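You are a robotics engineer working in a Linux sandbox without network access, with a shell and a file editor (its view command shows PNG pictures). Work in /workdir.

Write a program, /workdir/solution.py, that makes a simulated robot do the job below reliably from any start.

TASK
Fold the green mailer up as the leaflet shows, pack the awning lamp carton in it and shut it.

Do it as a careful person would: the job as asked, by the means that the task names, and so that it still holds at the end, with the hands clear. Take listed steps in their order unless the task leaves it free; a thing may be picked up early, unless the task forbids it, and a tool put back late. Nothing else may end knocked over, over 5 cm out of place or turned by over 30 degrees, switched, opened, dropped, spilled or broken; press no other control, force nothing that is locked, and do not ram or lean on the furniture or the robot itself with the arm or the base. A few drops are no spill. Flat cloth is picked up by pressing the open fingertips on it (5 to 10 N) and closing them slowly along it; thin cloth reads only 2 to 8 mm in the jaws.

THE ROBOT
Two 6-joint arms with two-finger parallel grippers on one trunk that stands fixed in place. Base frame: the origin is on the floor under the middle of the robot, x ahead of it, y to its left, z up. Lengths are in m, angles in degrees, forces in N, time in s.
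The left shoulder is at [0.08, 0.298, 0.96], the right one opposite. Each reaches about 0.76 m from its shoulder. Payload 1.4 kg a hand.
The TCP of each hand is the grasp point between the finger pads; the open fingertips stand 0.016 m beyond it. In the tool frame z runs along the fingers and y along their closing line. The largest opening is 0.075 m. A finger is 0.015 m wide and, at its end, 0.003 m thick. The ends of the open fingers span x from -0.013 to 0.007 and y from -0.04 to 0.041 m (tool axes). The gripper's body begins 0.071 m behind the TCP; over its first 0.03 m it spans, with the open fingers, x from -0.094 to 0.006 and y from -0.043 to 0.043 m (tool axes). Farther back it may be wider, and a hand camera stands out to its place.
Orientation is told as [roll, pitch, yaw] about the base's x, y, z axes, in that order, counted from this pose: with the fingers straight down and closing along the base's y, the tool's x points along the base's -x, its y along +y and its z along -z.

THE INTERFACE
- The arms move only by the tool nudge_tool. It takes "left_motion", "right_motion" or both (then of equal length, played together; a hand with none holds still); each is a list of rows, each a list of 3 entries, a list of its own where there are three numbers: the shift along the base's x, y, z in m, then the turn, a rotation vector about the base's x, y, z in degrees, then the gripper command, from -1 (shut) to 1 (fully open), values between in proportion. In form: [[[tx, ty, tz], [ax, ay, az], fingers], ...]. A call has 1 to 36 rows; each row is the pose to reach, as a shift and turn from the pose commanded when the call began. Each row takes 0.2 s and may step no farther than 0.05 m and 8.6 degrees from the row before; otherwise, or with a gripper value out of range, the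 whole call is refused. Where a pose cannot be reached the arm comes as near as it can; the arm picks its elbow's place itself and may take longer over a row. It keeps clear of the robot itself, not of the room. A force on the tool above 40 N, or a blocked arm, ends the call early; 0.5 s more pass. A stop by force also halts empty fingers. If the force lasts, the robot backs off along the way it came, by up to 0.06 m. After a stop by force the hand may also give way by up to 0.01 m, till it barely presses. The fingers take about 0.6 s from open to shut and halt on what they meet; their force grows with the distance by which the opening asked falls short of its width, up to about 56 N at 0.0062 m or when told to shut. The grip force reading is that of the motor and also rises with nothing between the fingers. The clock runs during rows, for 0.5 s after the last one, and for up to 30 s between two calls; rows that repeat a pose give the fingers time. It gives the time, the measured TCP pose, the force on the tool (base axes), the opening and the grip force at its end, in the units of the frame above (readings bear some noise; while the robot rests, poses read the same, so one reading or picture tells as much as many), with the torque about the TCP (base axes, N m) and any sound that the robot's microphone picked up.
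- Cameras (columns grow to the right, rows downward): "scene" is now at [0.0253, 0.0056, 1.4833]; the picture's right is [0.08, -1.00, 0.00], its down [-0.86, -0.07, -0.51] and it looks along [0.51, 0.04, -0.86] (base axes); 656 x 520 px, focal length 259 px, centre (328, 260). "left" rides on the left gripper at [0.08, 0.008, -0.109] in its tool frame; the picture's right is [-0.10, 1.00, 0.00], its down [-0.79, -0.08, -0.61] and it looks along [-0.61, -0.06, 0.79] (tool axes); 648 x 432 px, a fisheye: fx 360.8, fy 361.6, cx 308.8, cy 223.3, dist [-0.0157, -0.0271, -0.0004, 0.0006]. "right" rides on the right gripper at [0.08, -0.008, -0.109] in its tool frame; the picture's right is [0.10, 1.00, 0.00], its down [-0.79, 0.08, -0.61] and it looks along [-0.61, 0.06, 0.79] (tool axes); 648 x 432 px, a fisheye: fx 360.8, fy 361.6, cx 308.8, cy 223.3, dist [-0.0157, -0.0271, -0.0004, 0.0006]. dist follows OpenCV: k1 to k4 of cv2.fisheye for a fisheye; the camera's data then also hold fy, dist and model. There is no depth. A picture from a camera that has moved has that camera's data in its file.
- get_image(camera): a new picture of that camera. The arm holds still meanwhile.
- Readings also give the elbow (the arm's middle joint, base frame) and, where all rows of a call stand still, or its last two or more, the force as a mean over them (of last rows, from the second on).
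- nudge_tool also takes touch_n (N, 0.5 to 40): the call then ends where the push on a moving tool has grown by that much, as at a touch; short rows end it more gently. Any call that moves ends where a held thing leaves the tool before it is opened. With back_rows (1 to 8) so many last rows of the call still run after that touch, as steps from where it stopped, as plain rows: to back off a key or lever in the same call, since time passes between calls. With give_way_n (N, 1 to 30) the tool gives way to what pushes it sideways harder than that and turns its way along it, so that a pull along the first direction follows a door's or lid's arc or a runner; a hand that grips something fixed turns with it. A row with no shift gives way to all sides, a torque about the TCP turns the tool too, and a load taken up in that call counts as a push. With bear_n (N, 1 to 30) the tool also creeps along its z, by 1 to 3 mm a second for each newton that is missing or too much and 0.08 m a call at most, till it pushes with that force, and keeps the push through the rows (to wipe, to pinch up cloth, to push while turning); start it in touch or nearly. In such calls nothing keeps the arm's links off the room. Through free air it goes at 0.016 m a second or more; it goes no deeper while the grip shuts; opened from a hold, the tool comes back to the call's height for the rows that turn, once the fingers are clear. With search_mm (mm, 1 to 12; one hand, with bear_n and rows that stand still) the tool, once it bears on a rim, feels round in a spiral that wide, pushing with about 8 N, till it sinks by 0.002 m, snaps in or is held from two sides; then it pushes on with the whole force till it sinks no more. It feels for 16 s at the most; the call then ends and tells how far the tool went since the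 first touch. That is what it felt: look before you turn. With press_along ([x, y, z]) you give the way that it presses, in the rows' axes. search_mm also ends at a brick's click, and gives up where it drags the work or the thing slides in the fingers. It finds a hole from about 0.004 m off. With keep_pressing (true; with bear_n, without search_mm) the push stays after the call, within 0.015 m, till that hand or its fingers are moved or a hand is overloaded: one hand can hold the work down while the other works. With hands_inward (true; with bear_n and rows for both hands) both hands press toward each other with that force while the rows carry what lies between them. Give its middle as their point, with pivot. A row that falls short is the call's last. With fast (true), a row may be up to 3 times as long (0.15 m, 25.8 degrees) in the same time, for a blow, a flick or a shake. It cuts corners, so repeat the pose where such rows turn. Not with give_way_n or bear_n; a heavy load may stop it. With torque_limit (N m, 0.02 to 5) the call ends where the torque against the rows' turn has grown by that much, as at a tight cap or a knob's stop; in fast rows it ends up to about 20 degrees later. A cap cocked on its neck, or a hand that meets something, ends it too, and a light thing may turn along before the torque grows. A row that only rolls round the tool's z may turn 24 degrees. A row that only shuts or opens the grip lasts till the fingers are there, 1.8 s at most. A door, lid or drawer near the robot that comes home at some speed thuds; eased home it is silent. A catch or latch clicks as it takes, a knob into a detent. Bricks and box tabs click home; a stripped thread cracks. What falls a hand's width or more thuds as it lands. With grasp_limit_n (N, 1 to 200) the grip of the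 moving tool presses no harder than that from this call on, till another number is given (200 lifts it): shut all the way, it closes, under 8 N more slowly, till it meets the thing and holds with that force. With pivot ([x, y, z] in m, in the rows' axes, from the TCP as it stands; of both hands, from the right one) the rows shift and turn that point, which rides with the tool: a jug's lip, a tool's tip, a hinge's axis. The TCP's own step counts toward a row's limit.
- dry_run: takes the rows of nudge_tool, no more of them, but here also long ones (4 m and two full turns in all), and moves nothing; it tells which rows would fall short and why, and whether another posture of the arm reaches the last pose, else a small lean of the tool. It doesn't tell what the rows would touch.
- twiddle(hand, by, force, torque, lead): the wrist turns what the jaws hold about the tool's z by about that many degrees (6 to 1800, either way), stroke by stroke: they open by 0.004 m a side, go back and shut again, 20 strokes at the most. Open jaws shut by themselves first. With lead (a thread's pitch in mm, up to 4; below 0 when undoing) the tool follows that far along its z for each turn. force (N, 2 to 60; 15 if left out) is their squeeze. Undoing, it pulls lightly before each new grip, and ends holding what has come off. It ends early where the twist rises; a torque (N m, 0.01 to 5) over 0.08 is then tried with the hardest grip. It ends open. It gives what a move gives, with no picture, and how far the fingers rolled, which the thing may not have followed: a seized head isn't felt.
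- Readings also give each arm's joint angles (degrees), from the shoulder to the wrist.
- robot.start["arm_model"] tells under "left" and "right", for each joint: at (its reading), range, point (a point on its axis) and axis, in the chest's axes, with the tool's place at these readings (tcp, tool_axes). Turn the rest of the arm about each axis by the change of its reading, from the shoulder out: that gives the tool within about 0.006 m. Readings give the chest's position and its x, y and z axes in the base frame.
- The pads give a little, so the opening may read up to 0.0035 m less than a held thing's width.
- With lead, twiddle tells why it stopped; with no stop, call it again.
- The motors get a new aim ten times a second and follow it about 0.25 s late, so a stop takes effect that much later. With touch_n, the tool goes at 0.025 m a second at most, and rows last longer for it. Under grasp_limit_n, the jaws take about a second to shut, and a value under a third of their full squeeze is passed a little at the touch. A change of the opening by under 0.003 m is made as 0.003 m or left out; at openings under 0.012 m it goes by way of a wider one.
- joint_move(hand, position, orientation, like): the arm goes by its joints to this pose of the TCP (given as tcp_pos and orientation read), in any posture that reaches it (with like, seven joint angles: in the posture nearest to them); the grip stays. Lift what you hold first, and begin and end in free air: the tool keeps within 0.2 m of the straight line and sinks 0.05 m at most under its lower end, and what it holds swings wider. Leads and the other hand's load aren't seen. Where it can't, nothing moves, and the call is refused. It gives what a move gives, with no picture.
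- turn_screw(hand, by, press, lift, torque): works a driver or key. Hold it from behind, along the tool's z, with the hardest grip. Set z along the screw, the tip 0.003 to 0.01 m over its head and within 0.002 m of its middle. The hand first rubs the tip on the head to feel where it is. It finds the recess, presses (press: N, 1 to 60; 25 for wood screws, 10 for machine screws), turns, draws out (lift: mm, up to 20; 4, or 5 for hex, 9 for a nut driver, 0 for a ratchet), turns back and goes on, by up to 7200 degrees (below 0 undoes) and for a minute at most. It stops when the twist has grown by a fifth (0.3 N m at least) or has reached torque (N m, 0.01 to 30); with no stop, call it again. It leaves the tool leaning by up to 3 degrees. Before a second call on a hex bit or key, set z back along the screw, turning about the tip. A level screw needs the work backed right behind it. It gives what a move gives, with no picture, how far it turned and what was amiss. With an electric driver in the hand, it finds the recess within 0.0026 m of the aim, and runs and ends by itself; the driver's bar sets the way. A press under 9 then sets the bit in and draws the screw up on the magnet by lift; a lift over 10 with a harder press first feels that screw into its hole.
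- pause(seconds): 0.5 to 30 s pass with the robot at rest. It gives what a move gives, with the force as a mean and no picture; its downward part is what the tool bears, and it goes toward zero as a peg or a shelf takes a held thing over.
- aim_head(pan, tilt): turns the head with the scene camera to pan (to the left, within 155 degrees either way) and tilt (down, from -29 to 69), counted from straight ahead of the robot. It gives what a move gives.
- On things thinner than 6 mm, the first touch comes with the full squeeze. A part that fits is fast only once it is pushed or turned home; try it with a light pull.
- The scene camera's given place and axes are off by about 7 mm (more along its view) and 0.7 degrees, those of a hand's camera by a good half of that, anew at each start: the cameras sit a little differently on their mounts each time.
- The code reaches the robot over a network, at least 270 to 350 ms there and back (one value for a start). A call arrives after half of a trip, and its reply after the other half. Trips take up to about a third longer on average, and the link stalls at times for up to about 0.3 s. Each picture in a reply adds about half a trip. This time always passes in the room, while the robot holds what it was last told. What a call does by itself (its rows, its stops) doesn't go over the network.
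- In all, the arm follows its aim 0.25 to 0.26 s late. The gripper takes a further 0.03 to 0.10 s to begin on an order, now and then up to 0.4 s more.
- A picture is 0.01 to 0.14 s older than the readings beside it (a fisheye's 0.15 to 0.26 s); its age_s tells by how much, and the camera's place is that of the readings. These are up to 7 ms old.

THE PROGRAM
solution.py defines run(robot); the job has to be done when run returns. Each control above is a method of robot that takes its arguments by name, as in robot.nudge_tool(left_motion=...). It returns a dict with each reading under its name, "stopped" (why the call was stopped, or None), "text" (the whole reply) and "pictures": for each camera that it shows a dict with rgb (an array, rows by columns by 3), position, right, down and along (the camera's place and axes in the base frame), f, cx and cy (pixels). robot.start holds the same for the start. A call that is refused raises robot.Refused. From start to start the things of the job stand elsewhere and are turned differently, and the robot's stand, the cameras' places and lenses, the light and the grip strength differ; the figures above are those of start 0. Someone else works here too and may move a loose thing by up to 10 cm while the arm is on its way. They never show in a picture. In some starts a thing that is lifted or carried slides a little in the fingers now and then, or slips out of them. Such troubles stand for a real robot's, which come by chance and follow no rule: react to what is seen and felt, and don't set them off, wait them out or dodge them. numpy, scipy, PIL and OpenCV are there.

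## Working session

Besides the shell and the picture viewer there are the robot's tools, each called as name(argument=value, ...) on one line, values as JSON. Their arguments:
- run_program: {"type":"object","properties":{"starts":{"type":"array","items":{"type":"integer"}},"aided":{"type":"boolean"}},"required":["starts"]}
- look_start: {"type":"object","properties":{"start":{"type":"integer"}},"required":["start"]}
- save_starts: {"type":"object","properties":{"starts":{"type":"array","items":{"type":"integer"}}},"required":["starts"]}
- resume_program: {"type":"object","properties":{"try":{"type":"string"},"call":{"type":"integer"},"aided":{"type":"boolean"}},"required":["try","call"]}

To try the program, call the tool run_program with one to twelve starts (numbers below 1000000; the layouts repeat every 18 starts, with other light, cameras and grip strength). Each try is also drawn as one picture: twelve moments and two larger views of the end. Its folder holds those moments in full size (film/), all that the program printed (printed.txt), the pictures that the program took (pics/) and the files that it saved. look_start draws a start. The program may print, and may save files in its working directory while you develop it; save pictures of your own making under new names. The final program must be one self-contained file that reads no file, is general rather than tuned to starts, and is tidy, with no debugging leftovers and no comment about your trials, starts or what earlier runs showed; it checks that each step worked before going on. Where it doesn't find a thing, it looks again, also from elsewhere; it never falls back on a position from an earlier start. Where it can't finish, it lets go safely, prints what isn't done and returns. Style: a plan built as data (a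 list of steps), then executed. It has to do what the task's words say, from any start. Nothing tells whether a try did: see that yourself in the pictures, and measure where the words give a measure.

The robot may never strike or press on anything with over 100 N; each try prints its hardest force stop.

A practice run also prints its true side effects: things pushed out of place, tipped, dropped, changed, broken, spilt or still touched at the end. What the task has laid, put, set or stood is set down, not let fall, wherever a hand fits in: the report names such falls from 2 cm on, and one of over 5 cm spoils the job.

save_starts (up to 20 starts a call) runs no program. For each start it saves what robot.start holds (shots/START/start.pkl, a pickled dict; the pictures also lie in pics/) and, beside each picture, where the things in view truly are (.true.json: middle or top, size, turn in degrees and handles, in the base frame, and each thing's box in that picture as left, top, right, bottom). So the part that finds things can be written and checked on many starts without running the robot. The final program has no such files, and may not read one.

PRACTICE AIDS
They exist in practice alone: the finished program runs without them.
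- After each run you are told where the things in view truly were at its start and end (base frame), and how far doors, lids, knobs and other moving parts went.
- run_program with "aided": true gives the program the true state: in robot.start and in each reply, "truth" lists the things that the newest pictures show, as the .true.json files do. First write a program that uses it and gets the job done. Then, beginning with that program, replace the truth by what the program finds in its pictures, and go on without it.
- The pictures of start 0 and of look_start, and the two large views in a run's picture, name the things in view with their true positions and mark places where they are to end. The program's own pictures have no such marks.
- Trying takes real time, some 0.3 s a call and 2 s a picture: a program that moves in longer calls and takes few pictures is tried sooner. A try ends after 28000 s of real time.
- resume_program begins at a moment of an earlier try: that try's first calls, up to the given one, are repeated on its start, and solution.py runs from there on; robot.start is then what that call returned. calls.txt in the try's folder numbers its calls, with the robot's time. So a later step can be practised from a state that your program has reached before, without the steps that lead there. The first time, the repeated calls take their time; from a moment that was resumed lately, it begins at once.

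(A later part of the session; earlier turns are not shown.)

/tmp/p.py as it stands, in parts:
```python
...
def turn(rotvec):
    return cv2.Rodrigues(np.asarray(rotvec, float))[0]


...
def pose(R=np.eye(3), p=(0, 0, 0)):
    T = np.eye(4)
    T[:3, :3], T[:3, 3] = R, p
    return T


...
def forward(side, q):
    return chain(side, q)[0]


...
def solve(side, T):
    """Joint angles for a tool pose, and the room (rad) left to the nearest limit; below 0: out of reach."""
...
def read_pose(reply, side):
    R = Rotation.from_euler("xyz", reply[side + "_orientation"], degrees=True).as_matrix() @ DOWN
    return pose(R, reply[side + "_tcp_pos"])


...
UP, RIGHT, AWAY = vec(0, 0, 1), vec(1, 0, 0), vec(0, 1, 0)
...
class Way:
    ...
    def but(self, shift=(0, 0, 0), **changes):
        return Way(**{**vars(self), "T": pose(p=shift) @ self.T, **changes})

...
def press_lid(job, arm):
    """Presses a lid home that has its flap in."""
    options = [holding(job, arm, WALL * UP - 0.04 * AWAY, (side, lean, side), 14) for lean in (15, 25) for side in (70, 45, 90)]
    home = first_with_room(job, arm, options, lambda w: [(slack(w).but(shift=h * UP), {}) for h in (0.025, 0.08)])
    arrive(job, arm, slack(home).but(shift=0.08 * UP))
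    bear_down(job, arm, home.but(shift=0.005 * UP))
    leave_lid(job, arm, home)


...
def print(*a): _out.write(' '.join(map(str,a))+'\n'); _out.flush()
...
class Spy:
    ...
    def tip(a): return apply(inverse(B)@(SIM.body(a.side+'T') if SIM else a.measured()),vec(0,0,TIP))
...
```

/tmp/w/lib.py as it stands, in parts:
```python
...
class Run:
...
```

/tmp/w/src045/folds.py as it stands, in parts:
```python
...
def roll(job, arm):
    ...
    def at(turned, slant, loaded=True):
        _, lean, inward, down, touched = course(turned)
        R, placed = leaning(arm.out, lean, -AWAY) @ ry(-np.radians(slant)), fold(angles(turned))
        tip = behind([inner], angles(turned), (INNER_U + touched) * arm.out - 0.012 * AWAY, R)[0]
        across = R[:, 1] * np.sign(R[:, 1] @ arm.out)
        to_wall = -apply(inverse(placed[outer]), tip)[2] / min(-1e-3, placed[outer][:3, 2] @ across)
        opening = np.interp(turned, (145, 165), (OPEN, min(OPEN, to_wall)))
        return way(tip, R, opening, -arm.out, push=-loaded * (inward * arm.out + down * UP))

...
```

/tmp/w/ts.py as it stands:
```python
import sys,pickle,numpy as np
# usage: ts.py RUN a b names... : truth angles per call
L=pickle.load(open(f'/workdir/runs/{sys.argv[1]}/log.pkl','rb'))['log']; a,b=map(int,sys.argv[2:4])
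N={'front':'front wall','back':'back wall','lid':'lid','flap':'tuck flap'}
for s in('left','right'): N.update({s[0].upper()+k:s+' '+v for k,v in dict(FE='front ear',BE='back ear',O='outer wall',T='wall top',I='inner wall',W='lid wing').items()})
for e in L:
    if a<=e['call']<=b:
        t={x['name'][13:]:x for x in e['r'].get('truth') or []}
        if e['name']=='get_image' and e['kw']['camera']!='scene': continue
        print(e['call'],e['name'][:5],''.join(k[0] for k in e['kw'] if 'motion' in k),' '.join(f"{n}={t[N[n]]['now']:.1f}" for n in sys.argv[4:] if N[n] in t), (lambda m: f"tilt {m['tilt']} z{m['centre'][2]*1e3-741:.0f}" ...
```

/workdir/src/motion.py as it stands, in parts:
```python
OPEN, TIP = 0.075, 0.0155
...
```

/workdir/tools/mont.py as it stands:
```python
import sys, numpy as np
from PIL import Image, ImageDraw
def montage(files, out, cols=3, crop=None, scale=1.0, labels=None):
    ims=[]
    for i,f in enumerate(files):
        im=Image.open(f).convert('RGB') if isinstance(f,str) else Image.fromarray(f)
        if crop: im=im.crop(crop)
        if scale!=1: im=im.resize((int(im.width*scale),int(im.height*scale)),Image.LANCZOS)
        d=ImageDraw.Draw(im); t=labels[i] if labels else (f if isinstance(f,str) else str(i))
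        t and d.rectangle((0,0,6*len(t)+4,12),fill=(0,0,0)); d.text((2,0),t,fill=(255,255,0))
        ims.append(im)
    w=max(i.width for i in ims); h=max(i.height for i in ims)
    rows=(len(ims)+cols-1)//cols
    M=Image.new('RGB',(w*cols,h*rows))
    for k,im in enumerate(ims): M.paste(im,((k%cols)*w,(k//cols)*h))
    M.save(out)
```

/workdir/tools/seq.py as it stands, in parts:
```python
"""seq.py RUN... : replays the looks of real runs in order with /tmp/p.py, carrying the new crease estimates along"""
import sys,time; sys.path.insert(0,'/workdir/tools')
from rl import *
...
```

```bash
cd /workdir; cat > /tmp/w/rows.py <<'E'
exec(open('/tmp/w/lib.py').read())
import sys
R=Run(sys.argv[1]); c=int(sys.argv[2]); s=sys.argv[3]
e=R.log[c]; print(e['r']['stopped']); p=[k for k in range(c-1,0,-1) if R.log[k]['name']=='nudge_tool'][0]
print('before',np.degrees(solve(s,read_pose(R.log[p]['r'],s))[0]).round(1),'after',np.degrees(solve(s,read_pose(e['r'],s))[0]).round(1),e['r'][s+'_wrist_force'])
w=R.log[p]['want'][s][0]; C=forward(s,w)
for k,(t,a,g) in enumerate(e['kw'][s+'_motion'][:14]):
    T=pose(turn(np.radians(a))@C[:3,:3],C[:3,3]+t); print(k+1,np.degrees(solve(s,T)[0]).round(1),(T[:3,3]*1e3).round(),round(g,2))
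E
python3 /tmp/w/rows.py 045_start171 295 left; grep -h "force on the tool passed" runs/04[345]_start*/log.txt | cut -c1-200 | sed 's/(the readings are from after the stop)//' | sort | uniq -c | head -30; grep -l "force on the tool passed" runs/04[345]_start*/log.txt
```

```text
stopped in row 8 (left hand): the force on the tool passed its limit at 40 N (the readings are from after the stop); the commanded pose is now the measured one
before [ 42.   64.8 -25.8 -16.1  53.   47.9] after [ 37.4  57.4  -8.3 -31.2  54.6  39.3] [-1.3, -3.6, 0.2]
1 [ 40.3  63.4 -23.1 -18.2  53.7  44.4] [424. 456. 795.] 1.0
2 [ 39.6  63.  -20.3 -21.1  53.9  43.2] [422. 449. 787.] 1.0
3 [ 38.9  62.6 -17.7 -23.9  54.2  42. ] [421. 441. 780.] 1.0
4 [ 37.5  59.7 -13.1 -27.1  54.8  39.9] [421. 427. 786.] 1.0
5 [ 36.1  56.9  -8.9 -30.2  55.4  37.7] [421. 412. 791.] 1.0
6 [ 35.4  55.   -7.2 -30.8  55.6  36.7] [421. 406. 799.] 1.0
7 [ 34.8  53.3  -5.4 -31.6  55.9  35.7] [421. 400. 806.] 1.0
8 [ 34.   51.6  -3.8 -32.5  56.1  34.5] [421. 394. 811.] 1.0
9 [ 33.3  50.1  -2.1 -33.6  56.3  33.4] [420. 387. 816.] 1.0
10 [ 32.6  48.8  -0.5 -34.9  56.6  32.1] [420. 381. 820.] 1.0
11 [ 31.8  47.6   1.1 -36.2  56.8  30.9] [420. 374. 822.] 1.0
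12 [ 31.1  46.6   2.6 -37.7  57.   29.7] [420. 368. 824.] 1.0
13 [ 30.4  45.7   4.  -39.2  57.1  28.6] [420. 363. 824.] 1.0
14 [ 29.5  44.7   5.7 -41.1  57.3  27.1] [420. 355. 825.] 1.0
      1    TEXT 20 stopped in row 2 (left hand): the force on the tool passed its limit at 40 N 
      1    TEXT 213 stopped in row 1 (left hand): the force on the tool passed its limit at 40 N 
      1    TEXT 29 stopped in row 6 (right hand): the force on the tool passed its limit at 62 N  (hand on the robot's body)
      1    TEXT 295 stopped in row 8 (left hand): the force on the tool passed its limit at 40 N 
      1    TEXT 35 stopped in row 3 (right hand): the force on the tool passed its limit at 48 N  (hand on the robot's body)
      1    TEXT 359 stopped in row 2 (left hand): the force on the tool passed its limit at 56 N 
      1    TEXT 360 stopped in row 4 (left hand): the force on the tool passed its limit at 49 N 
      1    TEXT 404 stopped in row 10 (right hand): the force on the tool passed its limit at 40 N 
runs/043_start129/log.txt
runs/043_start130/log.txt
runs/043_start138/log.txt
runs/044_start160/log.txt
runs/045_start171/log.txt
runs/045_start179/log.txt
```

```bash
cd /workdir; python3 /tmp/w/ts.py 045_start171 290 303 LO LT LI LFE LBE; grep -h -B3 -A3 "TEXT \(20\|213\) stopped in row . (left hand): the force" runs/043_start1{29,30,38}/log.txt | sed 's/@[^ ]* //' | cut -c1-170; python3 tools/rl.py 045_start171 292 300
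```

```text
291 nudge l LO=24.4 LT=1.2 LI=13.5 LFE=90.2 LBE=82.7 tilt 0 z0 lF[3, -1, 1] rF[3, 3, 4]
292 nudge l LO=24.4 LT=1.2 LI=13.5 LFE=90.2 tilt 0 z0 lF[1, 1, 1] rF[3, 5, 3]
293 get_i  LO=24.4 LT=1.2 LI=13.5 LFE=90.2 tilt 0 z0
295 nudge l LO=30.8 LT=1.3 LI=13.6 LFE=90.2 LBE=82.7 tilt 0 z0 lF[-1, -4, 0] rF[0, 0, 0]
296 nudge r LO=30.8 LT=1.3 LI=13.6 LFE=90.2 LBE=82.7 tilt 0 z1 lF[0, -3, 0] rF[-5, -8, 2]
297 nudge l LO=30.8 LT=1.3 LI=13.6 LFE=90.2 tilt 0 z1 lF[-1, -2, -2] rF[-5, -7, 2]
298 get_i  LO=30.8 LT=1.3 LI=13.6 LFE=90.2 tilt 0 z1
300 nudge l LO=30.8 LT=1.3 LI=13.6 LFE=90.2 tilt 0 z1 lF[0, 0, 3] rF[-4, -7, 2]
301 get_i  LO=30.8 LT=1.3 LI=13.6 LFE=90.2 tilt 0 z1
303 nudge l LO=90.4 LT=57.1 LI=29.9 LFE=90.2 LBE=90.0 tilt 0 z1 lF[4, 2, 2] rF[-4, -8, 2]
    look 204 l [274,194] box[-8,-2]+2 carton[-2,-1]+0  
  rocked [207] 399s tilt(12, 14) l[-62,155,51]w0 r[-2,-147,47]w0 
  under [208] 402s tilt(11, 12) l[-61,153,51]w0 r[-4,-121,6]w0 
   TEXT 213 stopped in row 1 (left hand): the force on the tool passed its limit at 40 N (the readings are from after the stop)
raise_front: the left hand was stopped
    look 214 r [233,73,232,75] box[-8,-2]+1 carton[0,-1]+0 front:1/8 
raise the front wall: raise_front has not worked
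045_start171 292 RI:90/101 RT:90/80 LBE:87/83
045_start171 300 RI:90/101 RT:90/80
```

View /workdir/out/m.png

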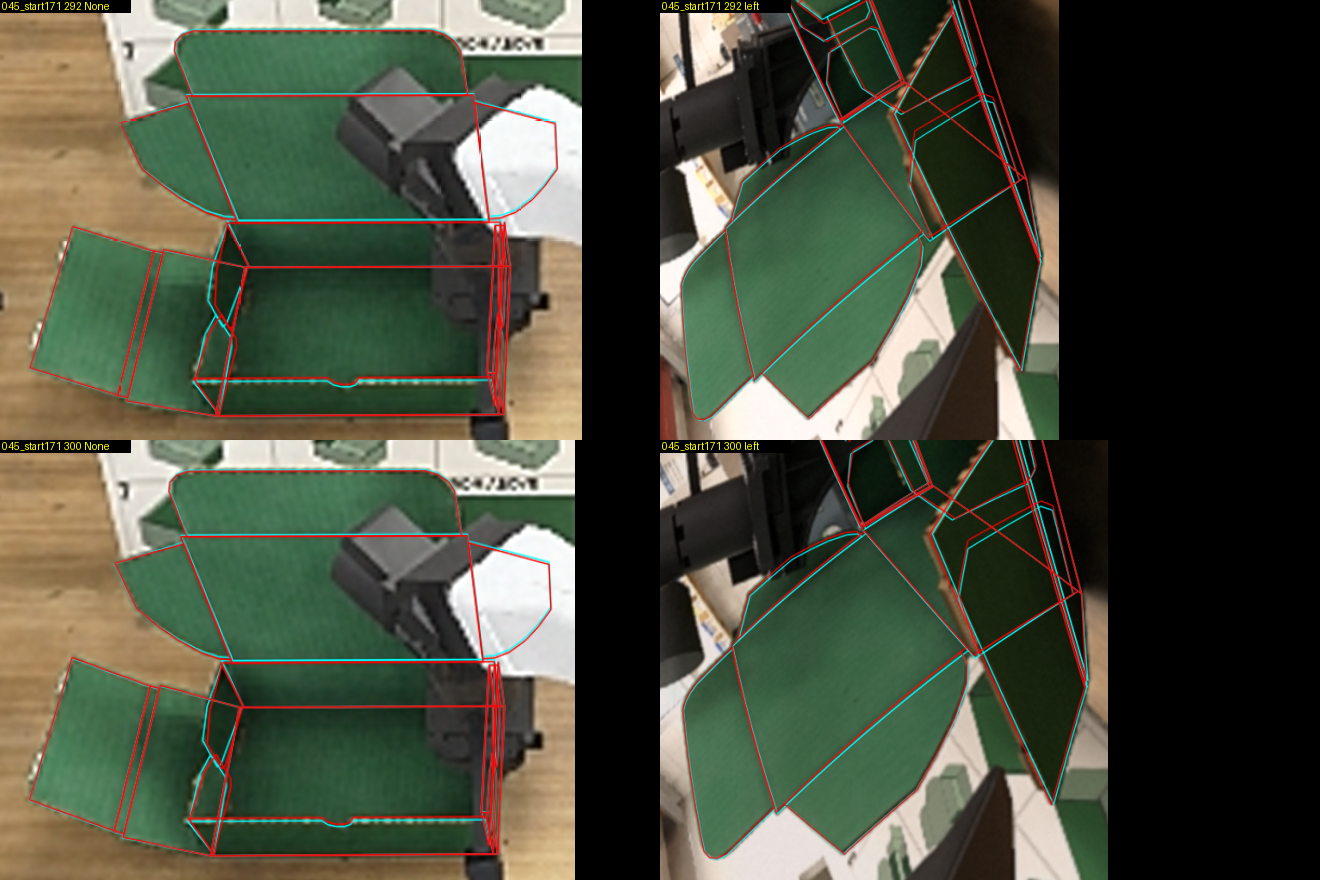

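```bash
cd /workdir; awk '/STAGE 7/,/STAGE 9/' runs/045_start171/log.txt | sed 's/@[^ ]* //' | cut -c1-170 | grep -v "^    look" | sed -n 8,30p; python3 - <<'E'
exec(open('/tmp/w/lib.py').read())
import glob,re
for d in sorted(glob.glob('/workdir/runs/04[345]_start*')):
    name=d.split('/')[-1]; txt=open(d+'/log.txt').read(); R=None; out=[]
    for m in re.finditer(r'== (lock_wall|stand_back) (\w) \[(\d+)\]',txt):
        R=R or Run(name); s='left' if m[2]=='l' else 'right'
        for c in range(int(m[3]),0,-1):
            t=[t['now'] for t in R.log[c]['r'].get('truth') or [] if t['name'].endswith(s+' outer wall')]
            if t: out.append(f'{m[1][0]}{m[2]}{t[0]:.0f}'); break
    print(name[:3],name[-3:],*out,end=' | ')
E
```

```text
  stage 98 short -3 gain 1.1 [252] 519s l[-108,-49,40]w0 r[32,-85,45]w3 LFE=99
  stage 133 short -3 gain 0.97 [253] 521s l[-78,-52,35]w0 r[32,-85,45]w3 LFE=136
  stage 168 short -2 gain 0.88 [254] 523s l[-66,-70,28]w0 r[32,-86,45]w3 LFE=172
== fold_outer_wall l [257] 526s  LFE=90
  started [261] 537s l[-223,-23,35]w0 r[32,-86,45]w3 LO=7 LT=6 LI=21
  stage 57 short 5 gain 1.0 [262] 540s l[-173,-21,87]w0 r[32,-86,45]w3 LO=38 LT=11 LI=28
  stage 92 short -6 gain 1.15 [263] 542s l[-104,-21,71]w0 r[32,-86,45]w3 LO=95 LBE=97 LT=2 LFE=122 LI=14
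STAGE 8 roll the far side wall in
== stand_back l [266] 546s  LO=45 LBE=89 LFE=90
  pinched [271] 557s l[-105,62,50]w2 r[32,-85,45]w3 
  stands [90 80 40] [272] 565s l[-110,19,36]w2 r[32,-85,45]w3 back=90 LO=13 LBE=79
== set_front r [272] 565s  
  upright 8.2 6.4 [273] 566s l[-110,19,36]w2 r[33,-79,46]w3 front=87
  upright 1.1 7.0 [274] 567s l[-110,19,36]w2 r[32,-78,45]w3 
  let go [275] 569s l[-110,19,36]w2 r[54,-75,122]w30 
== lock_wall r [275] 569s  
  back set 90.5 88.3 [279] 580s l[-109,20,39]w2 r[241,-15,90]w72 LO=24
  over [282] 587s l[-107,22,39]w2 r[85,-19,68]w52 RI=32 RT=47 RO=90 LBE=82
  half [283] 590s l[-108,22,39]w2 r[89,-18,42]w36 RT=99
  squeezed [285] 608s l[-108,22,39]w2 r[97,-17,23]w25 RI=62
  hard [286] 610s l[-107,22,39]w2 r[103,-19,24]w8 RI=109 RT=71
   TEXT 287 heard: click, click
  seat 0 [287] 613s l[-107,22,39]w2 r[104,-17,23]w9 RI=100 RT=80
043 126 sl46 lr45 ll45 | 043 127 | 043 129 sl47 lr45 ll34 | 043 130 sl46 lr45 ll40 | 043 131 sl44 lr45 ll44 | 043 134 sl46 lr44 ll45 | 043 135 sl45 lr45 ll36 | 043 136 sl45 lr45 ll41 | 043 137 sl46 lr45 lr83 sl44 lr49 lr76 sl28 lr49 lr65 | 043 138 sl46 lr44 lr78 sl45 lr44 lr76 sl44 lr49 lr82 | 043 141 sl45 lr44 lr90 ll33 | 043 143 sl46 lr44 ll25 | 044 144 sl46 lr45 ll46 | 044 145 sr45 ll45 lr44 | 044 146 sl46 lr45 ll45 | 044 149 sl46 lr45 ll45 | 044 150 sl45 lr45 ll44 | 044 151 sl46 lr44 ll45 | 044 154 sl46 lr45 lr80 sl44 lr49 lr83 sl44 lr49 lr84 | 044 155 sl47 lr45 ll46 | 044 156 sl47 lr44 ll46 | 044 157 sl46 lr45 ll45 | 044 158 sl46 sl41 lr44 ll41 | 044 160 sl46 lr45 ll45 | 045 164 sl45 lr45 ll45 | 045 165 | 045 166 sl45 lr45 ll40 | 045 170 sl47 lr43 ll46 | 045 171 sl45 lr45 ll24 ll31 | 045 172 sl45 sl45 lr45 lr45 ll44 ll44 | 045 173 sl46 lr45 ll46 | 045 175 sl46 lr44 ll45 | 045 176 sl47 lr44 ll43 | 045 177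 sl45 lr44 ll38 | 045 178 sl46 lr45 ll46 | 045 179 sl46 lr45 ll45 | 
```

```bash
cd /workdir; python3 - <<'E'
import sys; sys.path.insert(0,'/workdir/tools'); from ed import sub
sub('src/folds.py',("""        opening = np.interp(turned, (145, 165), (OPEN, min(OPEN, to_wall)))
""","""        over_table = np.clip((tip[2] - 0.014) / max(-across[2], 0.01), 0.02, OPEN)
        opening = np.interp(turned, (145, 165), (over_table, min(OPEN, to_wall)))
"""))
E
grep -B6 -A8 "joint 4 at its end" runs/045_start176/log.txt | cut -c1-250; python3 /tmp/w/rows.py 045_start176 166 left | head -6; awk '/STAGE 5/,/STAGE 6/' runs/045_start170/log.txt | cut -c1-200 | head -24;  python3 /tmp/w/rows.py 045_start170 189 right
```

```text
    look 157 l [574,164,575,136,574,162,574,165,574,141] box[2,13]-1 carton[2,3]-1 LT:-0/8 LI:44/39 MOVED
  dragged [159] 316s @391,149,-89 l[-211,16,41]w2 
    look 160 l [562,164] box[3,14]-1 carton[2,3]-1 LT:-0/8 LI:44/39 
  dragged [162] 321s @406,168,-88 l[-214,15,38]w2 
    look 163 l [573,171] box[4,14]-1 carton[0,0]-1 LT:-0/8 LI:43/39 
  dragged [165] 323s @404,171,-88 l[-214,16,37]w2 
   TEXT 166 left hand SHORT: row 2 (row 2: joint 4 at its end (1 is at the shoulder); short by 0.013 m and 1.0 degrees)
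drag: the left hand was stopped
    look 167 l [565,183] box[4,13]-0 carton[2,3]-1  
STAGE 5 raise the front wall
== raise_front r [169] 328s @404,167,-88  LT=1 LI=20
    look 171 r [489,136] box[4,13]-1 carton[1,2]-1  
    look 176 l [464,260] box[4,13]-0 carton[1,3]-1  
  rocked [179] 352s @408,170,-89 tilt(11, 12) l[-46,166,54]w0 r[39,-134,48]w0 back=38 lid=5 flap=4
  under [180] 355s @409,170,-89 tilt(8, 10) l[-46,166,54]w0 r[35,-113,5]w0 back=35
None
before [ 27.3  62.6 -24.5  -9.9  35.   32. ] after [ 28.3  64.8 -31.8  -3.4  33.2  33.7] [-4.1, -2.9, 1.2]
1 [ 26.5  62.5 -24.4 -10.1  36.9  29.9] [407. 381. 801.] 0.33
2 [ 30.1  64.7 -32.2  -3.1  33.8  35.1] [403. 416. 812.] 0.33
3 [ 30.6  61.6 -35.3  -3.1  33.6  35.6] [420. 431. 837.] 0.33
STAGE 5 raise the front wall
== raise_front r [170] 342s @409,222,-80  LT=1 LI=14
    look 172 r [423,133] box[15,8]-3 carton[2,-2]+0  
    look 177 l [427,230] box[15,8]-3 carton[1,-1]+0  
  rocked [180] 365s @408,224,-82 tilt(8, 14) l[-29,170,56]w0 r[16,-141,48]w0 lid=9 flap=7
  under [181] 369s @414,226,-82 tilt(6, 6) l[-28,169,56]w0 r[21,-122,0]w0 
  holds [186] 380s @414,226,-82 l[8,28,2]w0 r[21,-122,0]w0 front=12 lid=0 flap=2
  started [187] 383s @414,226,-82 l[8,28,1]w0 r[23,-114,14]w0 front=20
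  stage 78 short 32 gain 1.0 [188] 385s @414,226,-82 l[8,28,1]w0 r[23,-106,29]w0 front=35
   TEXT 189 stopped in row 2 (right hand): the arm was blocked (hand on something outside)
    look 192 r [337,110,403,154] box[15,8]-3 carton[-2,-1]-0  
raise the front wall: raise_front has not worked
  RECOVER [194] 393s @415,225,-81 l[9,39,118]w0 r[28,-106,134]w0 front=17
    look 196  [367,367] box[15,8]-3 carton[-1,-2]-0  
    look 199 lr [375,384,374] box[16,8]-3 carton[-1,-2]+0  
== raise_front r [202] 408s @415,225,-81  
    look 204 r [436,114] box[16,8]-3 carton[-1,-2]-0  
    look 208 l [395,218] box[16,8]-3 carton[-1,-2]-0  
  holds [213] 434s @415,225,-81 l[5,22,-1]w0 r[14,-123,55]w0 
  started [214] 438s @415,225,-81 l[5,22,-1]w0 r[17,-112,16]w0 front=24
  stage 78 short 11 gain 1.0 [215] 440s @415,225,-81 l[5,22,-1]w0 r[19,-86,45]w0 front=59
  stage 78 short -12 gain 1.28 [216] 441s @415,225,-81 l[5,22,-1]w0 r[19,-63,55]w0 front=82
  stage 113 short -4 gain 0.99 [217] 443s @415,225,-81 l[5,22,-1]w0 r[21,-42,48]w0 front=110
  stage 148 short 1 gain 0.86 [218] 445s @415,225,-81 l[5,22,-1]w0 r[23,-23,32]w0 front=141 LFE=-10 RFE=-10
stopped in row 2 (right hand): the arm was blocked (hand on something outside); the commanded pose is now the measured one
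before [ 67.7  49.8 -10.7 -74.5  -5.6 -37.1] after [ 67.5  49.  -10.3 -74.3  -6.8 -37.6] [-0.7, 1.7, -1.7]
1 [ 66.2  48.  -10.7 -79.3  -2.4 -38.5] [314. 225. 833.] -1.0
2 [ 65.9  47.8 -10.7 -79.8  -1.8 -38.6] [319. 225. 837.] -1.0
```

```bash
cd /workdir; tools/bx.sh /tmp/p.py; ls /tmp/snap | grep _13 | tr '\n' ' '; (time tools/sum.sh /tmp/p.py "frm=13 recover=0" 2 5 6 8) 2>&1 | tail -8; grep -h -E "tipped|  shut|home|BODY" /tmp/o{2,5,6,8}.txt | sed 's/@[^ ]* //' | cut -c1-140; cat > /tmp/x.py <<'E'
_ll=leave_lid
def leave_lid(job,arm,home):
    first=not hasattr(job,'once'); job.once=1
    _ll(job,arm,home.but(shift=-0.02*UP*first))
E
tools/bx.sh /tmp/p2.py /tmp/x.py; tools/sum.sh /tmp/p2.py "frm=13 recover=0" 2 10;  awk '/home False/,0' /tmp/o2.txt | cut -c1-150; cat src/mount.py
```

```text
0_13.pkl 10_13.pkl 11_13.pkl 12_13.pkl 13_13.pkl 14_13.pkl 15_13.pkl 16_13.pkl 17_13.pkl 1_13.pkl 2_13.pkl 3_13.pkl 5_13.pkl 6_13.pkl 7_13.pkl 8_13.pkl 9_13.pkl 2 OK lid=92 flap=87 LW=100 RW=102 carton [2,-7,19] 0 909s |  
5 OK lid=91 flap=88 LW=102 RW=103 carton [1,-15,19] 179 921s |  
6 OK lid=92 flap=87 LW=100 RW=101 carton [1,-11,19] -10 908s |  
8 OK lid=92 flap=88 LW=101 RW=105 carton [1,-5,19] 179 919s |  

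real	0m40.285s
user	1m15.888s
sys	0m1.154s
  tipped [430] 852s l[19,-29,85]w47 r[27,75,54]w0 
  shut [432] 858s l[22,-70,58]w75 r[24,77,54]w0 lid=91 flap=88
  home True -0.0047 [433] 859s l[22,-70,58]w75 r[26,109,113]w0 
  tipped [442] 864s l[21,-34,85]w47 r[27,75,53]w0 
  shut [444] 870s l[22,-68,58]w75 r[24,78,54]w0 lid=90 flap=89
  home True -0.0046 [445] 871s l[22,-68,57]w75 r[26,110,119]w0 
  tipped [428] 851s l[19,-40,79]w47 r[26,72,54]w0 lid=77
  shut [430] 857s l[21,-76,58]w75 r[25,76,54]w0 lid=91 flap=88
  home True -0.0038 [431] 858s l[21,-75,58]w75 r[26,108,117]w0 
  tipped [439] 862s l[20,-30,87]w47 r[26,75,51]w0 
  shut [441] 868s l[21,-66,58]w75 r[23,83,51]w0 lid=91 flap=89
  home True -0.0058 [442] 869s l[21,-66,58]w75 r[24,116,112]w0 
2 OK lid=93 flap=87 LW=100 RW=102 carton [1,-25,19] -4 933s |  
10 OK lid=93 flap=86 LW=100 RW=101 carton [1,-22,19] 176 997s |  
  home False 0.0153 [433] 859s @363,162,-110 l[22,-70,58]w75 r[26,109,113]w0 
    look 437 lr [439,378,411] box[2,0]-0 l[1,2,-1] r[-2,1,-1] lid:87/92 
    look 440 l [440,379,440,347] box[2,0]-0 l[1,2,-1]  
== press_lid l [442] 871s @363,161,-110  
    look 444 l [361,172] box[2,-1]-0 l[1,2,-4]  
  holds [449] 886s @363,162,-110 l[-2,-52,62]w2 lid=94 flap=85
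  home True -0.0083 [449] 886s @363,162,-110 l[-2,-52,62]w2 
    look 453 lr [440,347,378] box[2,0]-0 l[1,2,-2] r[-2,1,-1]  
    look 456 l [441,346] box[2,0]-0 l[1,2,-2]  
The mailer is folded, packed and shut.
END front=90 back=90 lid=93 flap=87 LO=90 LI=90 LW=100 RO=90 RI=90 RW=102 carton [1,-25,19] -4 933s

sim 933 real 28 {'k': 0.93, 'mu_f': 0.52, 'mu_c': 0.49, 'sett': 0.58}


# A finger's outline as its hand's camera sees it: (x, outward from the pad's face, z) in the tool frame.
FINGER_OUTLINE = np.array([(0.006, 0.025, -0.055), (0.006, 0.0073, -0.0111), (0.006, 0.0025, 0.0159),
                           (0.006, -0.0004, 0.0147), (-0.0076, 0.0002, 0.016), (-0.043, 0.0008, -0.031)])


def nominal_mount(side):
    s = MIRROR[side]
    axes = np.column_stack([(0.0975 * s, 0.995, 0), (-0.7865, 0.077 * s, -0.613), (-0.61, 0.0595 * s, 0.79)])
    return pose(Rotation.from_matrix(axes).as_matrix(), (0.08, -0.0078 * s, -0.1096))


def finger_rim(opening, outline=FINGER_OUTLINE, counts=(10, 12, 4, 5, 20)):
    """Points on both fingers' outlines, with a neighbour farther along each and the side on which the finger lies."""
    starts = np.vstack([np.linspace(a, b, 2 * n + 1)[1::2] for a, b, n in zip(outline, outline[1:], counts)])
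    ends = starts + 1e-4 * np.repeat([unit(d) for d in np.diff(outline, axis=0)], counts, axis=0)
    both = [np.vstack([(p + (0, opening / 2, 0)) * (1, s, 1) for s in (1, -1)]) for p in (starts, ends)]
    return both[0], both[1], np.repeat([1, -1], len(starts))


def fit_mount(view, side, opening):
    """The camera's true pose on its hand, from where it sees the open fingers."""
    light = np.log(cv2.GaussianBlur(view.rgb.astype(np.float32).max(2), (0, 0), 0.8) + 25)
    points, onward, sense = finger_rim(opening)
    sigma = vec(0.004, 0.004, 0.004, 0.007, 0.007, 0.007)

    def project(x, p=points):
        return view.pixels(apply(inverse(nominal_mount(side) @ nudged(x)), p))

    along = project(np.zeros(6), onward) - project(np.zeros(6))
    normal = along[:, ::-1] * (1, -1) * -sense[:, None] / np.linalg.norm(along, axis=1, keepdims=True)
    across = np.arange(-0.012, 0.0121, 0.0015)
    trials = [vec(a, b, c, 0, 0, 0) for a in across for b in across for c in across[::2]]
    at = np.array([project(x) for x in trials])
    x = trials[np.argmax(np.minimum(sample(light, at + 4 * normal) - sample(light, at - 4 * normal), 0.4).sum(1))]
    for reach in (8, 4, 3):
        at, steps = project(x), np.arange(-reach - 1, reach + 1.1, 0.25)
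        profile = np.exp(sample(light, at[:, None] + steps[:, None] * normal[:, None]))
        rise = profile[:, 8:] - profile[:, :-8]
        offset, good = steps[4:-4][rise.argmax(1)], rise.max(1) > 10
        J = np.column_stack([np.sum((project(x + 1e-3 * d) - at) * normal, 1) / 1e-3 for d in np.diag(sigma)])
        step = np.zeros(6)
        for width in (reach, 2, 1, 1):
            weight = good / (1 + ((offset - J @ step) / width) ** 2) ** 2
            step = np.linalg.solve(J.T @ (J * weight[:, None]) + np.eye(6), J.T @ (weight * offset) - x / sigma)
        x = x + step * sigma
    return nominal_mount(side) @ nudged(x)
```

```bash
cd /workdir; sed -i 's/(side, lean, side), 14) for lean in (15, 25)/(side, lean, side), 9) for lean in (15, 25)/' src/lid.py; rm -rf /tmp/w/src046; cp -r src /tmp/w/src046; printf "RECOVERIES=2; LIMIT=1250; PICS=()\n" > /tmp/cfg.py; tools/bx.sh solution.py /tmp/cfg.py; tools/bx.sh /tmp/p.py
tools/bg.sh "recover=3" 0 1 2 3 4 5 6 7 8 9 10 11 12 13 14 15 16 17
```

```text
(no output)
```

run_program(starts=[180,181,183,185,186,187,188,189,190,192,195,197], aided=true)

```text
start 180: the program ran to its end; ended at 1007 s after 431 calls; force stops 0; side effects: none; picture: runs/046_start180/film.png
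truly, at the start (base frame, m): green mailer middle [0.394, 0.272, 0.741], turned -82.0 degrees; awning lamp carton middle [0.582, -0.269, 0.756], turned -59.0 degrees; green mailer inside top [0.398, 0.273, 0.743], turned -82.0 degrees; green mailer front wall middle [0.297, 0.259, 0.741], turned to 0.0 degrees (shut 90.0, open 0.0); green mailer left front ear middle [0.279, 0.393, 0.741], turned to -0.0 degrees (shut 90.0, open 0.0); green mailer left outer wall middle [0.374, 0.411, 0.741], turned to 0.0 degrees (shut 90.0, open 0.0); green mailer left wall top middle [0.37, 0.445, 0.741], turned to 0.0 degrees (shut 90.0, open 0.0); green mailer back wall middle [0.491, 0.286, 0.741], turned to -0.0 degrees (shut 90.0, open 0.0); green mailer left inner wall middle [0.365, 0.479, 0.741], turned to 0.0 degrees (shut 90.0, open 0.0); green mailer left back ear middle [0.471, 0.419, 0.741], turned to 0.0 degrees (shut 90.0, open 0.0); green mailer right front ear middle [0.316, 0.125, 0.741], turned to -0.0 degrees (shut 90.0, open 0.0); green mailer right outer wall middle [0.413, 0.134, 0.741], turned to 0.0 degrees (shut 90.0, open 0.0); green mailer right wall top middle [0.418, 0.099, 0.741], turned to 0.0 degrees (shut 90.0, open 0.0); green mailer right back ear middle [0.508, 0.152, 0.741], turned to 0.0 degrees (shut 90.0, open 0.0); green mailer lid middle [0.586, 0.299, 0.741], turned to -0.0 degrees (shut 90.0, open 0.0); green mailer right inner wall middle [0.422, 0.065, 0.741], turned to 0.0 degrees (shut 90.0, open 0.0)
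truly, at the end (base frame, m): green mailer left wall top middle [0.378, 0.267, 0.804], turned to 93.0 degrees (shut 90.0, open 0.0); green mailer left outer wall middle [0.379, 0.27, 0.773], turned to 89.6 degrees (shut 90.0, open 0.0); green mailer left inner wall middle [0.377, 0.263, 0.773], turned to 86.4 degrees (shut 90.0, open 0.0); green mailer left lid wing middle [0.374, 0.254, 0.779], turned to 103.0 degrees (shut 90.0, open 0.0); green mailer front wall middle [0.284, 0.185, 0.773], turned to 89.4 degrees (shut 90.0, open 0.0); green mailer lid middle [0.349, 0.166, 0.802], turned to 91.3 degrees (shut 90.0, open 0.0)
truly, parts that move: green mailer front wall turns from 90 (shut) to 0 (open) degrees: 0 at the start, 0 to 148.9 on the way, 89.4 at the end; green mailer left front ear turns from 90 (shut) to 0 (open) degrees: -0 at the start, -36.7 to 172 on the way, 89.6 at the end; green mailer left outer wall turns from 90 (shut) to 0 (open) degrees: 0 at the start, 0 to 95.4 on the way, 89.6 at the end; green mailer left wall top turns from 90 (shut) to 0 (open) degrees: 0 at the start, -0.3 to 98.5 on the way, 93 at the end; green mailer back wall turns from 90 (shut) to 0 (open) degrees: -0 at the start, -0.2 to 91.2 on the way, 90.7 at the end; green mailer left inner wall turns from 90 (shut) to 0 (open) degrees: 0 at the start, 0 to 109.9 on the way, 86.4 at the end; green mailer left back ear turns from 90 (shut) to 0 (open) degrees: 0 at the start, 0 to 172 on the way, 89.6 at the end; green mailer right front ear turns from 90 (shut) to 0 (open) degrees: -0 at the start, -36.7 to 172 on the way, 89.6 at the end

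start 181: the program ran to its end; ended at 1015 s after 446 calls; force stops 0; side effects: none; picture: runs/046_start181/film.png
truly, at the start (base frame, m): green mailer middle [0.399, -0.088, 0.741], turned -133.0 degrees; awning lamp carton middle [0.488, -0.597, 0.756], turned 157.0 degrees; green mailer inside top [0.402, -0.09, 0.743], turned -133.0 degrees; green mailer right inner wall middle [0.257, -0.242, 0.741], turned to 0.0 degrees (shut 90.0, open 0.0); green mailer right wall top middle [0.28, -0.216, 0.741], turned to 0.0 degrees (shut 90.0, open 0.0); green mailer right outer wall middle [0.304, -0.191, 0.741], turned to 0.0 degrees (shut 90.0, open 0.0); green mailer right back ear middle [0.379, -0.252, 0.741], turned to 0.0 degrees (shut 90.0, open 0.0); drill bit middle [0.322, -0.407, 0.743], turned -52.0 degrees; green mailer right front ear middle [0.236, -0.121, 0.741], turned to -0.0 degrees (shut 90.0, open 0.0); green mailer right lid wing middle [0.461, -0.309, 0.741], turned to 0.0 degrees (shut 90.0, open 0.0); green mailer back wall middle [0.471, -0.154, 0.741], turned to -0.0 degrees (shut 90.0, open 0.0); green mailer left front ear middle [0.419, 0.077, 0.741], turned to -0.0 degrees (shut 90.0, open 0.0); green mailer front wall middle [0.327, -0.021, 0.741], turned to 0.0 degrees (shut 90.0, open 0.0); green mailer lid middle [0.542, -0.219, 0.741], turned to -0.0 degrees (shut 90.0, open 0.0); green mailer left inner wall middle [0.54, 0.066, 0.741], turned to 0.0 degrees (shut 90.0, open 0.0); green mailer left wall top middle [0.517, 0.041, 0.741], turned to 0.0 degrees (shut 90.0, open 0.0)
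truly, at the end (base frame, m): drill bit middle [0.322, -0.407, 0.743], turned -52.0 degrees; green mailer right wall top middle [0.4, -0.249, 0.804], turned to 93.5 degrees (shut 90.0, open 0.0); green mailer right outer wall middle [0.401, -0.253, 0.773], turned to 89.6 degrees (shut 90.0, open 0.0); green mailer right inner wall middle [0.399, -0.246, 0.773], turned to 85.9 degrees (shut 90.0, open 0.0); green mailer right lid wing middle [0.397, -0.241, 0.779], turned to 92.2 degrees (shut 90.0, open 0.0); green mailer front wall middle [0.302, -0.173, 0.773], turned to 89.4 degrees (shut 90.0, open 0.0); green mailer tuck flap middle [0.305, -0.172, 0.772], turned to 88.5 degrees (shut 90.0, open 0.0); green mailer lid middle [0.365, -0.15, 0.802], turned to 91.1 degrees (shut 90.0, open 0.0)
truly, parts that move: green mailer right inner wall turns from 90 (shut) to 0 (open) degrees: 0 at the start, 0 to 107.8 on the way, 85.9 at the end; green mailer right wall top turns from 90 (shut) to 0 (open) degrees: 0 at the start, -0.2 to 99.4 on the way, 93.5 at the end; green mailer right outer wall turns from 90 (shut) to 0 (open) degrees: 0 at the start, 0 to 95.6 on the way, 89.6 at the end; green mailer right back ear turns from 90 (shut) to 0 (open) degrees: 0 at the start, 0 to 172 on the way, 89.6 at the end; green mailer right front ear turns from 90 (shut) to 0 (open) degrees: -0 at the start, -27.9 to 172 on the way, 89.6 at the end; green mailer right lid wing turns from 90 (shut) to 0 (open) degrees: 0 at the start, 0 to 172 on the way, 92.2 at the end; green mailer back wall turns from 90 (shut) to 0 (open) degrees: -0 at the start, -0 to 91.2 on the way, 90.9 at the end; green mailer left front ear turns from 90 (shut) to 0 (open) degrees: -0 at the start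, -27.9 to 172 on the way, 89.6 at the end

start 183: the program ran to its end; ended at 993 s after 442 calls; force stops 0; side effects: none; picture: runs/046_start183/film.png
truly, at the start (base frame, m): green mailer middle [0.388, 0.231, 0.741], turned -101.0 degrees; awning lamp carton middle [0.63, -0.025, 0.756], turned -13.0 degrees; green mailer inside top [0.392, 0.23, 0.743], turned -101.0 degrees; green mailer left front ear middle [0.318, 0.381, 0.741], turned to -0.0 degrees (shut 90.0, open 0.0); green mailer front wall middle [0.292, 0.249, 0.741], turned to 0.0 degrees (shut 90.0, open 0.0); green mailer left outer wall middle [0.414, 0.369, 0.741], turned to 0.0 degrees (shut 90.0, open 0.0); green mailer left wall top middle [0.42, 0.403, 0.741], turned to 0.0 degrees (shut 90.0, open 0.0); green mailer left inner wall middle [0.426, 0.437, 0.741], turned to 0.0 degrees (shut 90.0, open 0.0); green mailer left back ear middle [0.508, 0.346, 0.741], turned to 0.0 degrees (shut 90.0, open 0.0); green mailer back wall middle [0.484, 0.213, 0.741], turned to -0.0 degrees (shut 90.0, open 0.0); drill bit middle [0.515, -0.16, 0.743], turned -7.0 degrees; green mailer right front ear middle [0.268, 0.116, 0.741], turned to -0.0 degrees (shut 90.0, open 0.0); green mailer right outer wall middle [0.362, 0.093, 0.741], turned to 0.0 degrees (shut 90.0, open 0.0); green mailer right wall top middle [0.356, 0.059, 0.741], turned to 0.0 degrees (shut 90.0, open 0.0); green mailer right back ear middle [0.458, 0.081, 0.741], turned to 0.0 degrees (shut 90.0, open 0.0); green mailer left lid wing middle [0.603, 0.314, 0.741], turned to 0.0 degrees (shut 90.0, open 0.0)
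truly, at the end (base frame, m): green mailer left wall top middle [0.391, 0.242, 0.804], turned to 91.0 degrees (shut 90.0, open 0.0); green mailer left outer wall middle [0.392, 0.245, 0.773], turned to 89.6 degrees (shut 90.0, open 0.0); green mailer left inner wall middle [0.389, 0.239, 0.773], turned to 88.3 degrees (shut 90.0, open 0.0); green mailer left lid wing middle [0.386, 0.23, 0.779], turned to 103.0 degrees (shut 90.0, open 0.0); green mailer front wall middle [0.288, 0.172, 0.773], turned to 89.4 degrees (shut 90.0, open 0.0); green mailer tuck flap middle [0.291, 0.171, 0.772], turned to 88.1 degrees (shut 90.0, open 0.0); green mailer lid middle [0.35, 0.145, 0.802], turned to 91.5 degrees (shut 90.0, open 0.0)
truly, parts that move: green mailer left front ear turns from 90 (shut) to 0 (open) degrees: -0 at the start, -62.8 to 172 on the way, 89.6 at the end; green mailer front wall turns from 90 (shut) to 0 (open) degrees: 0 at the start, 0 to 156.2 on the way, 89.4 at the end; green mailer left outer wall turns from 90 (shut) to 0 (open) degrees: 0 at the start, 0 to 96 on the way, 89.6 at the end; green mailer left wall top turns from 90 (shut) to 0 (open) degrees: 0 at the start, -0.2 to 98.4 on the way, 91 at the end; green mailer left inner wall turns from 90 (shut) to 0 (open) degrees: 0 at the start, 0 to 108.9 on the way, 88.3 at the end; green mailer left back ear turns from 90 (shut) to 0 (open) degrees: 0 at the start, 0 to 171.4 on the way, 89.6 at the end; green mailer back wall turns from 90 (shut) to 0 (open) degrees: -0 at the start, -0.1 to 91.2 on the way, 90.6 at the end; green mailer right front ear turns from 90 (shut) to 0 (open) degrees: -0 at the start, -62.8 to 172 on the way, 89.6 at the end

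start 185: the program ran to its end; ended at 1109 s after 479 calls; force stops 0; side effects: none; picture: runs/046_start185/film.png
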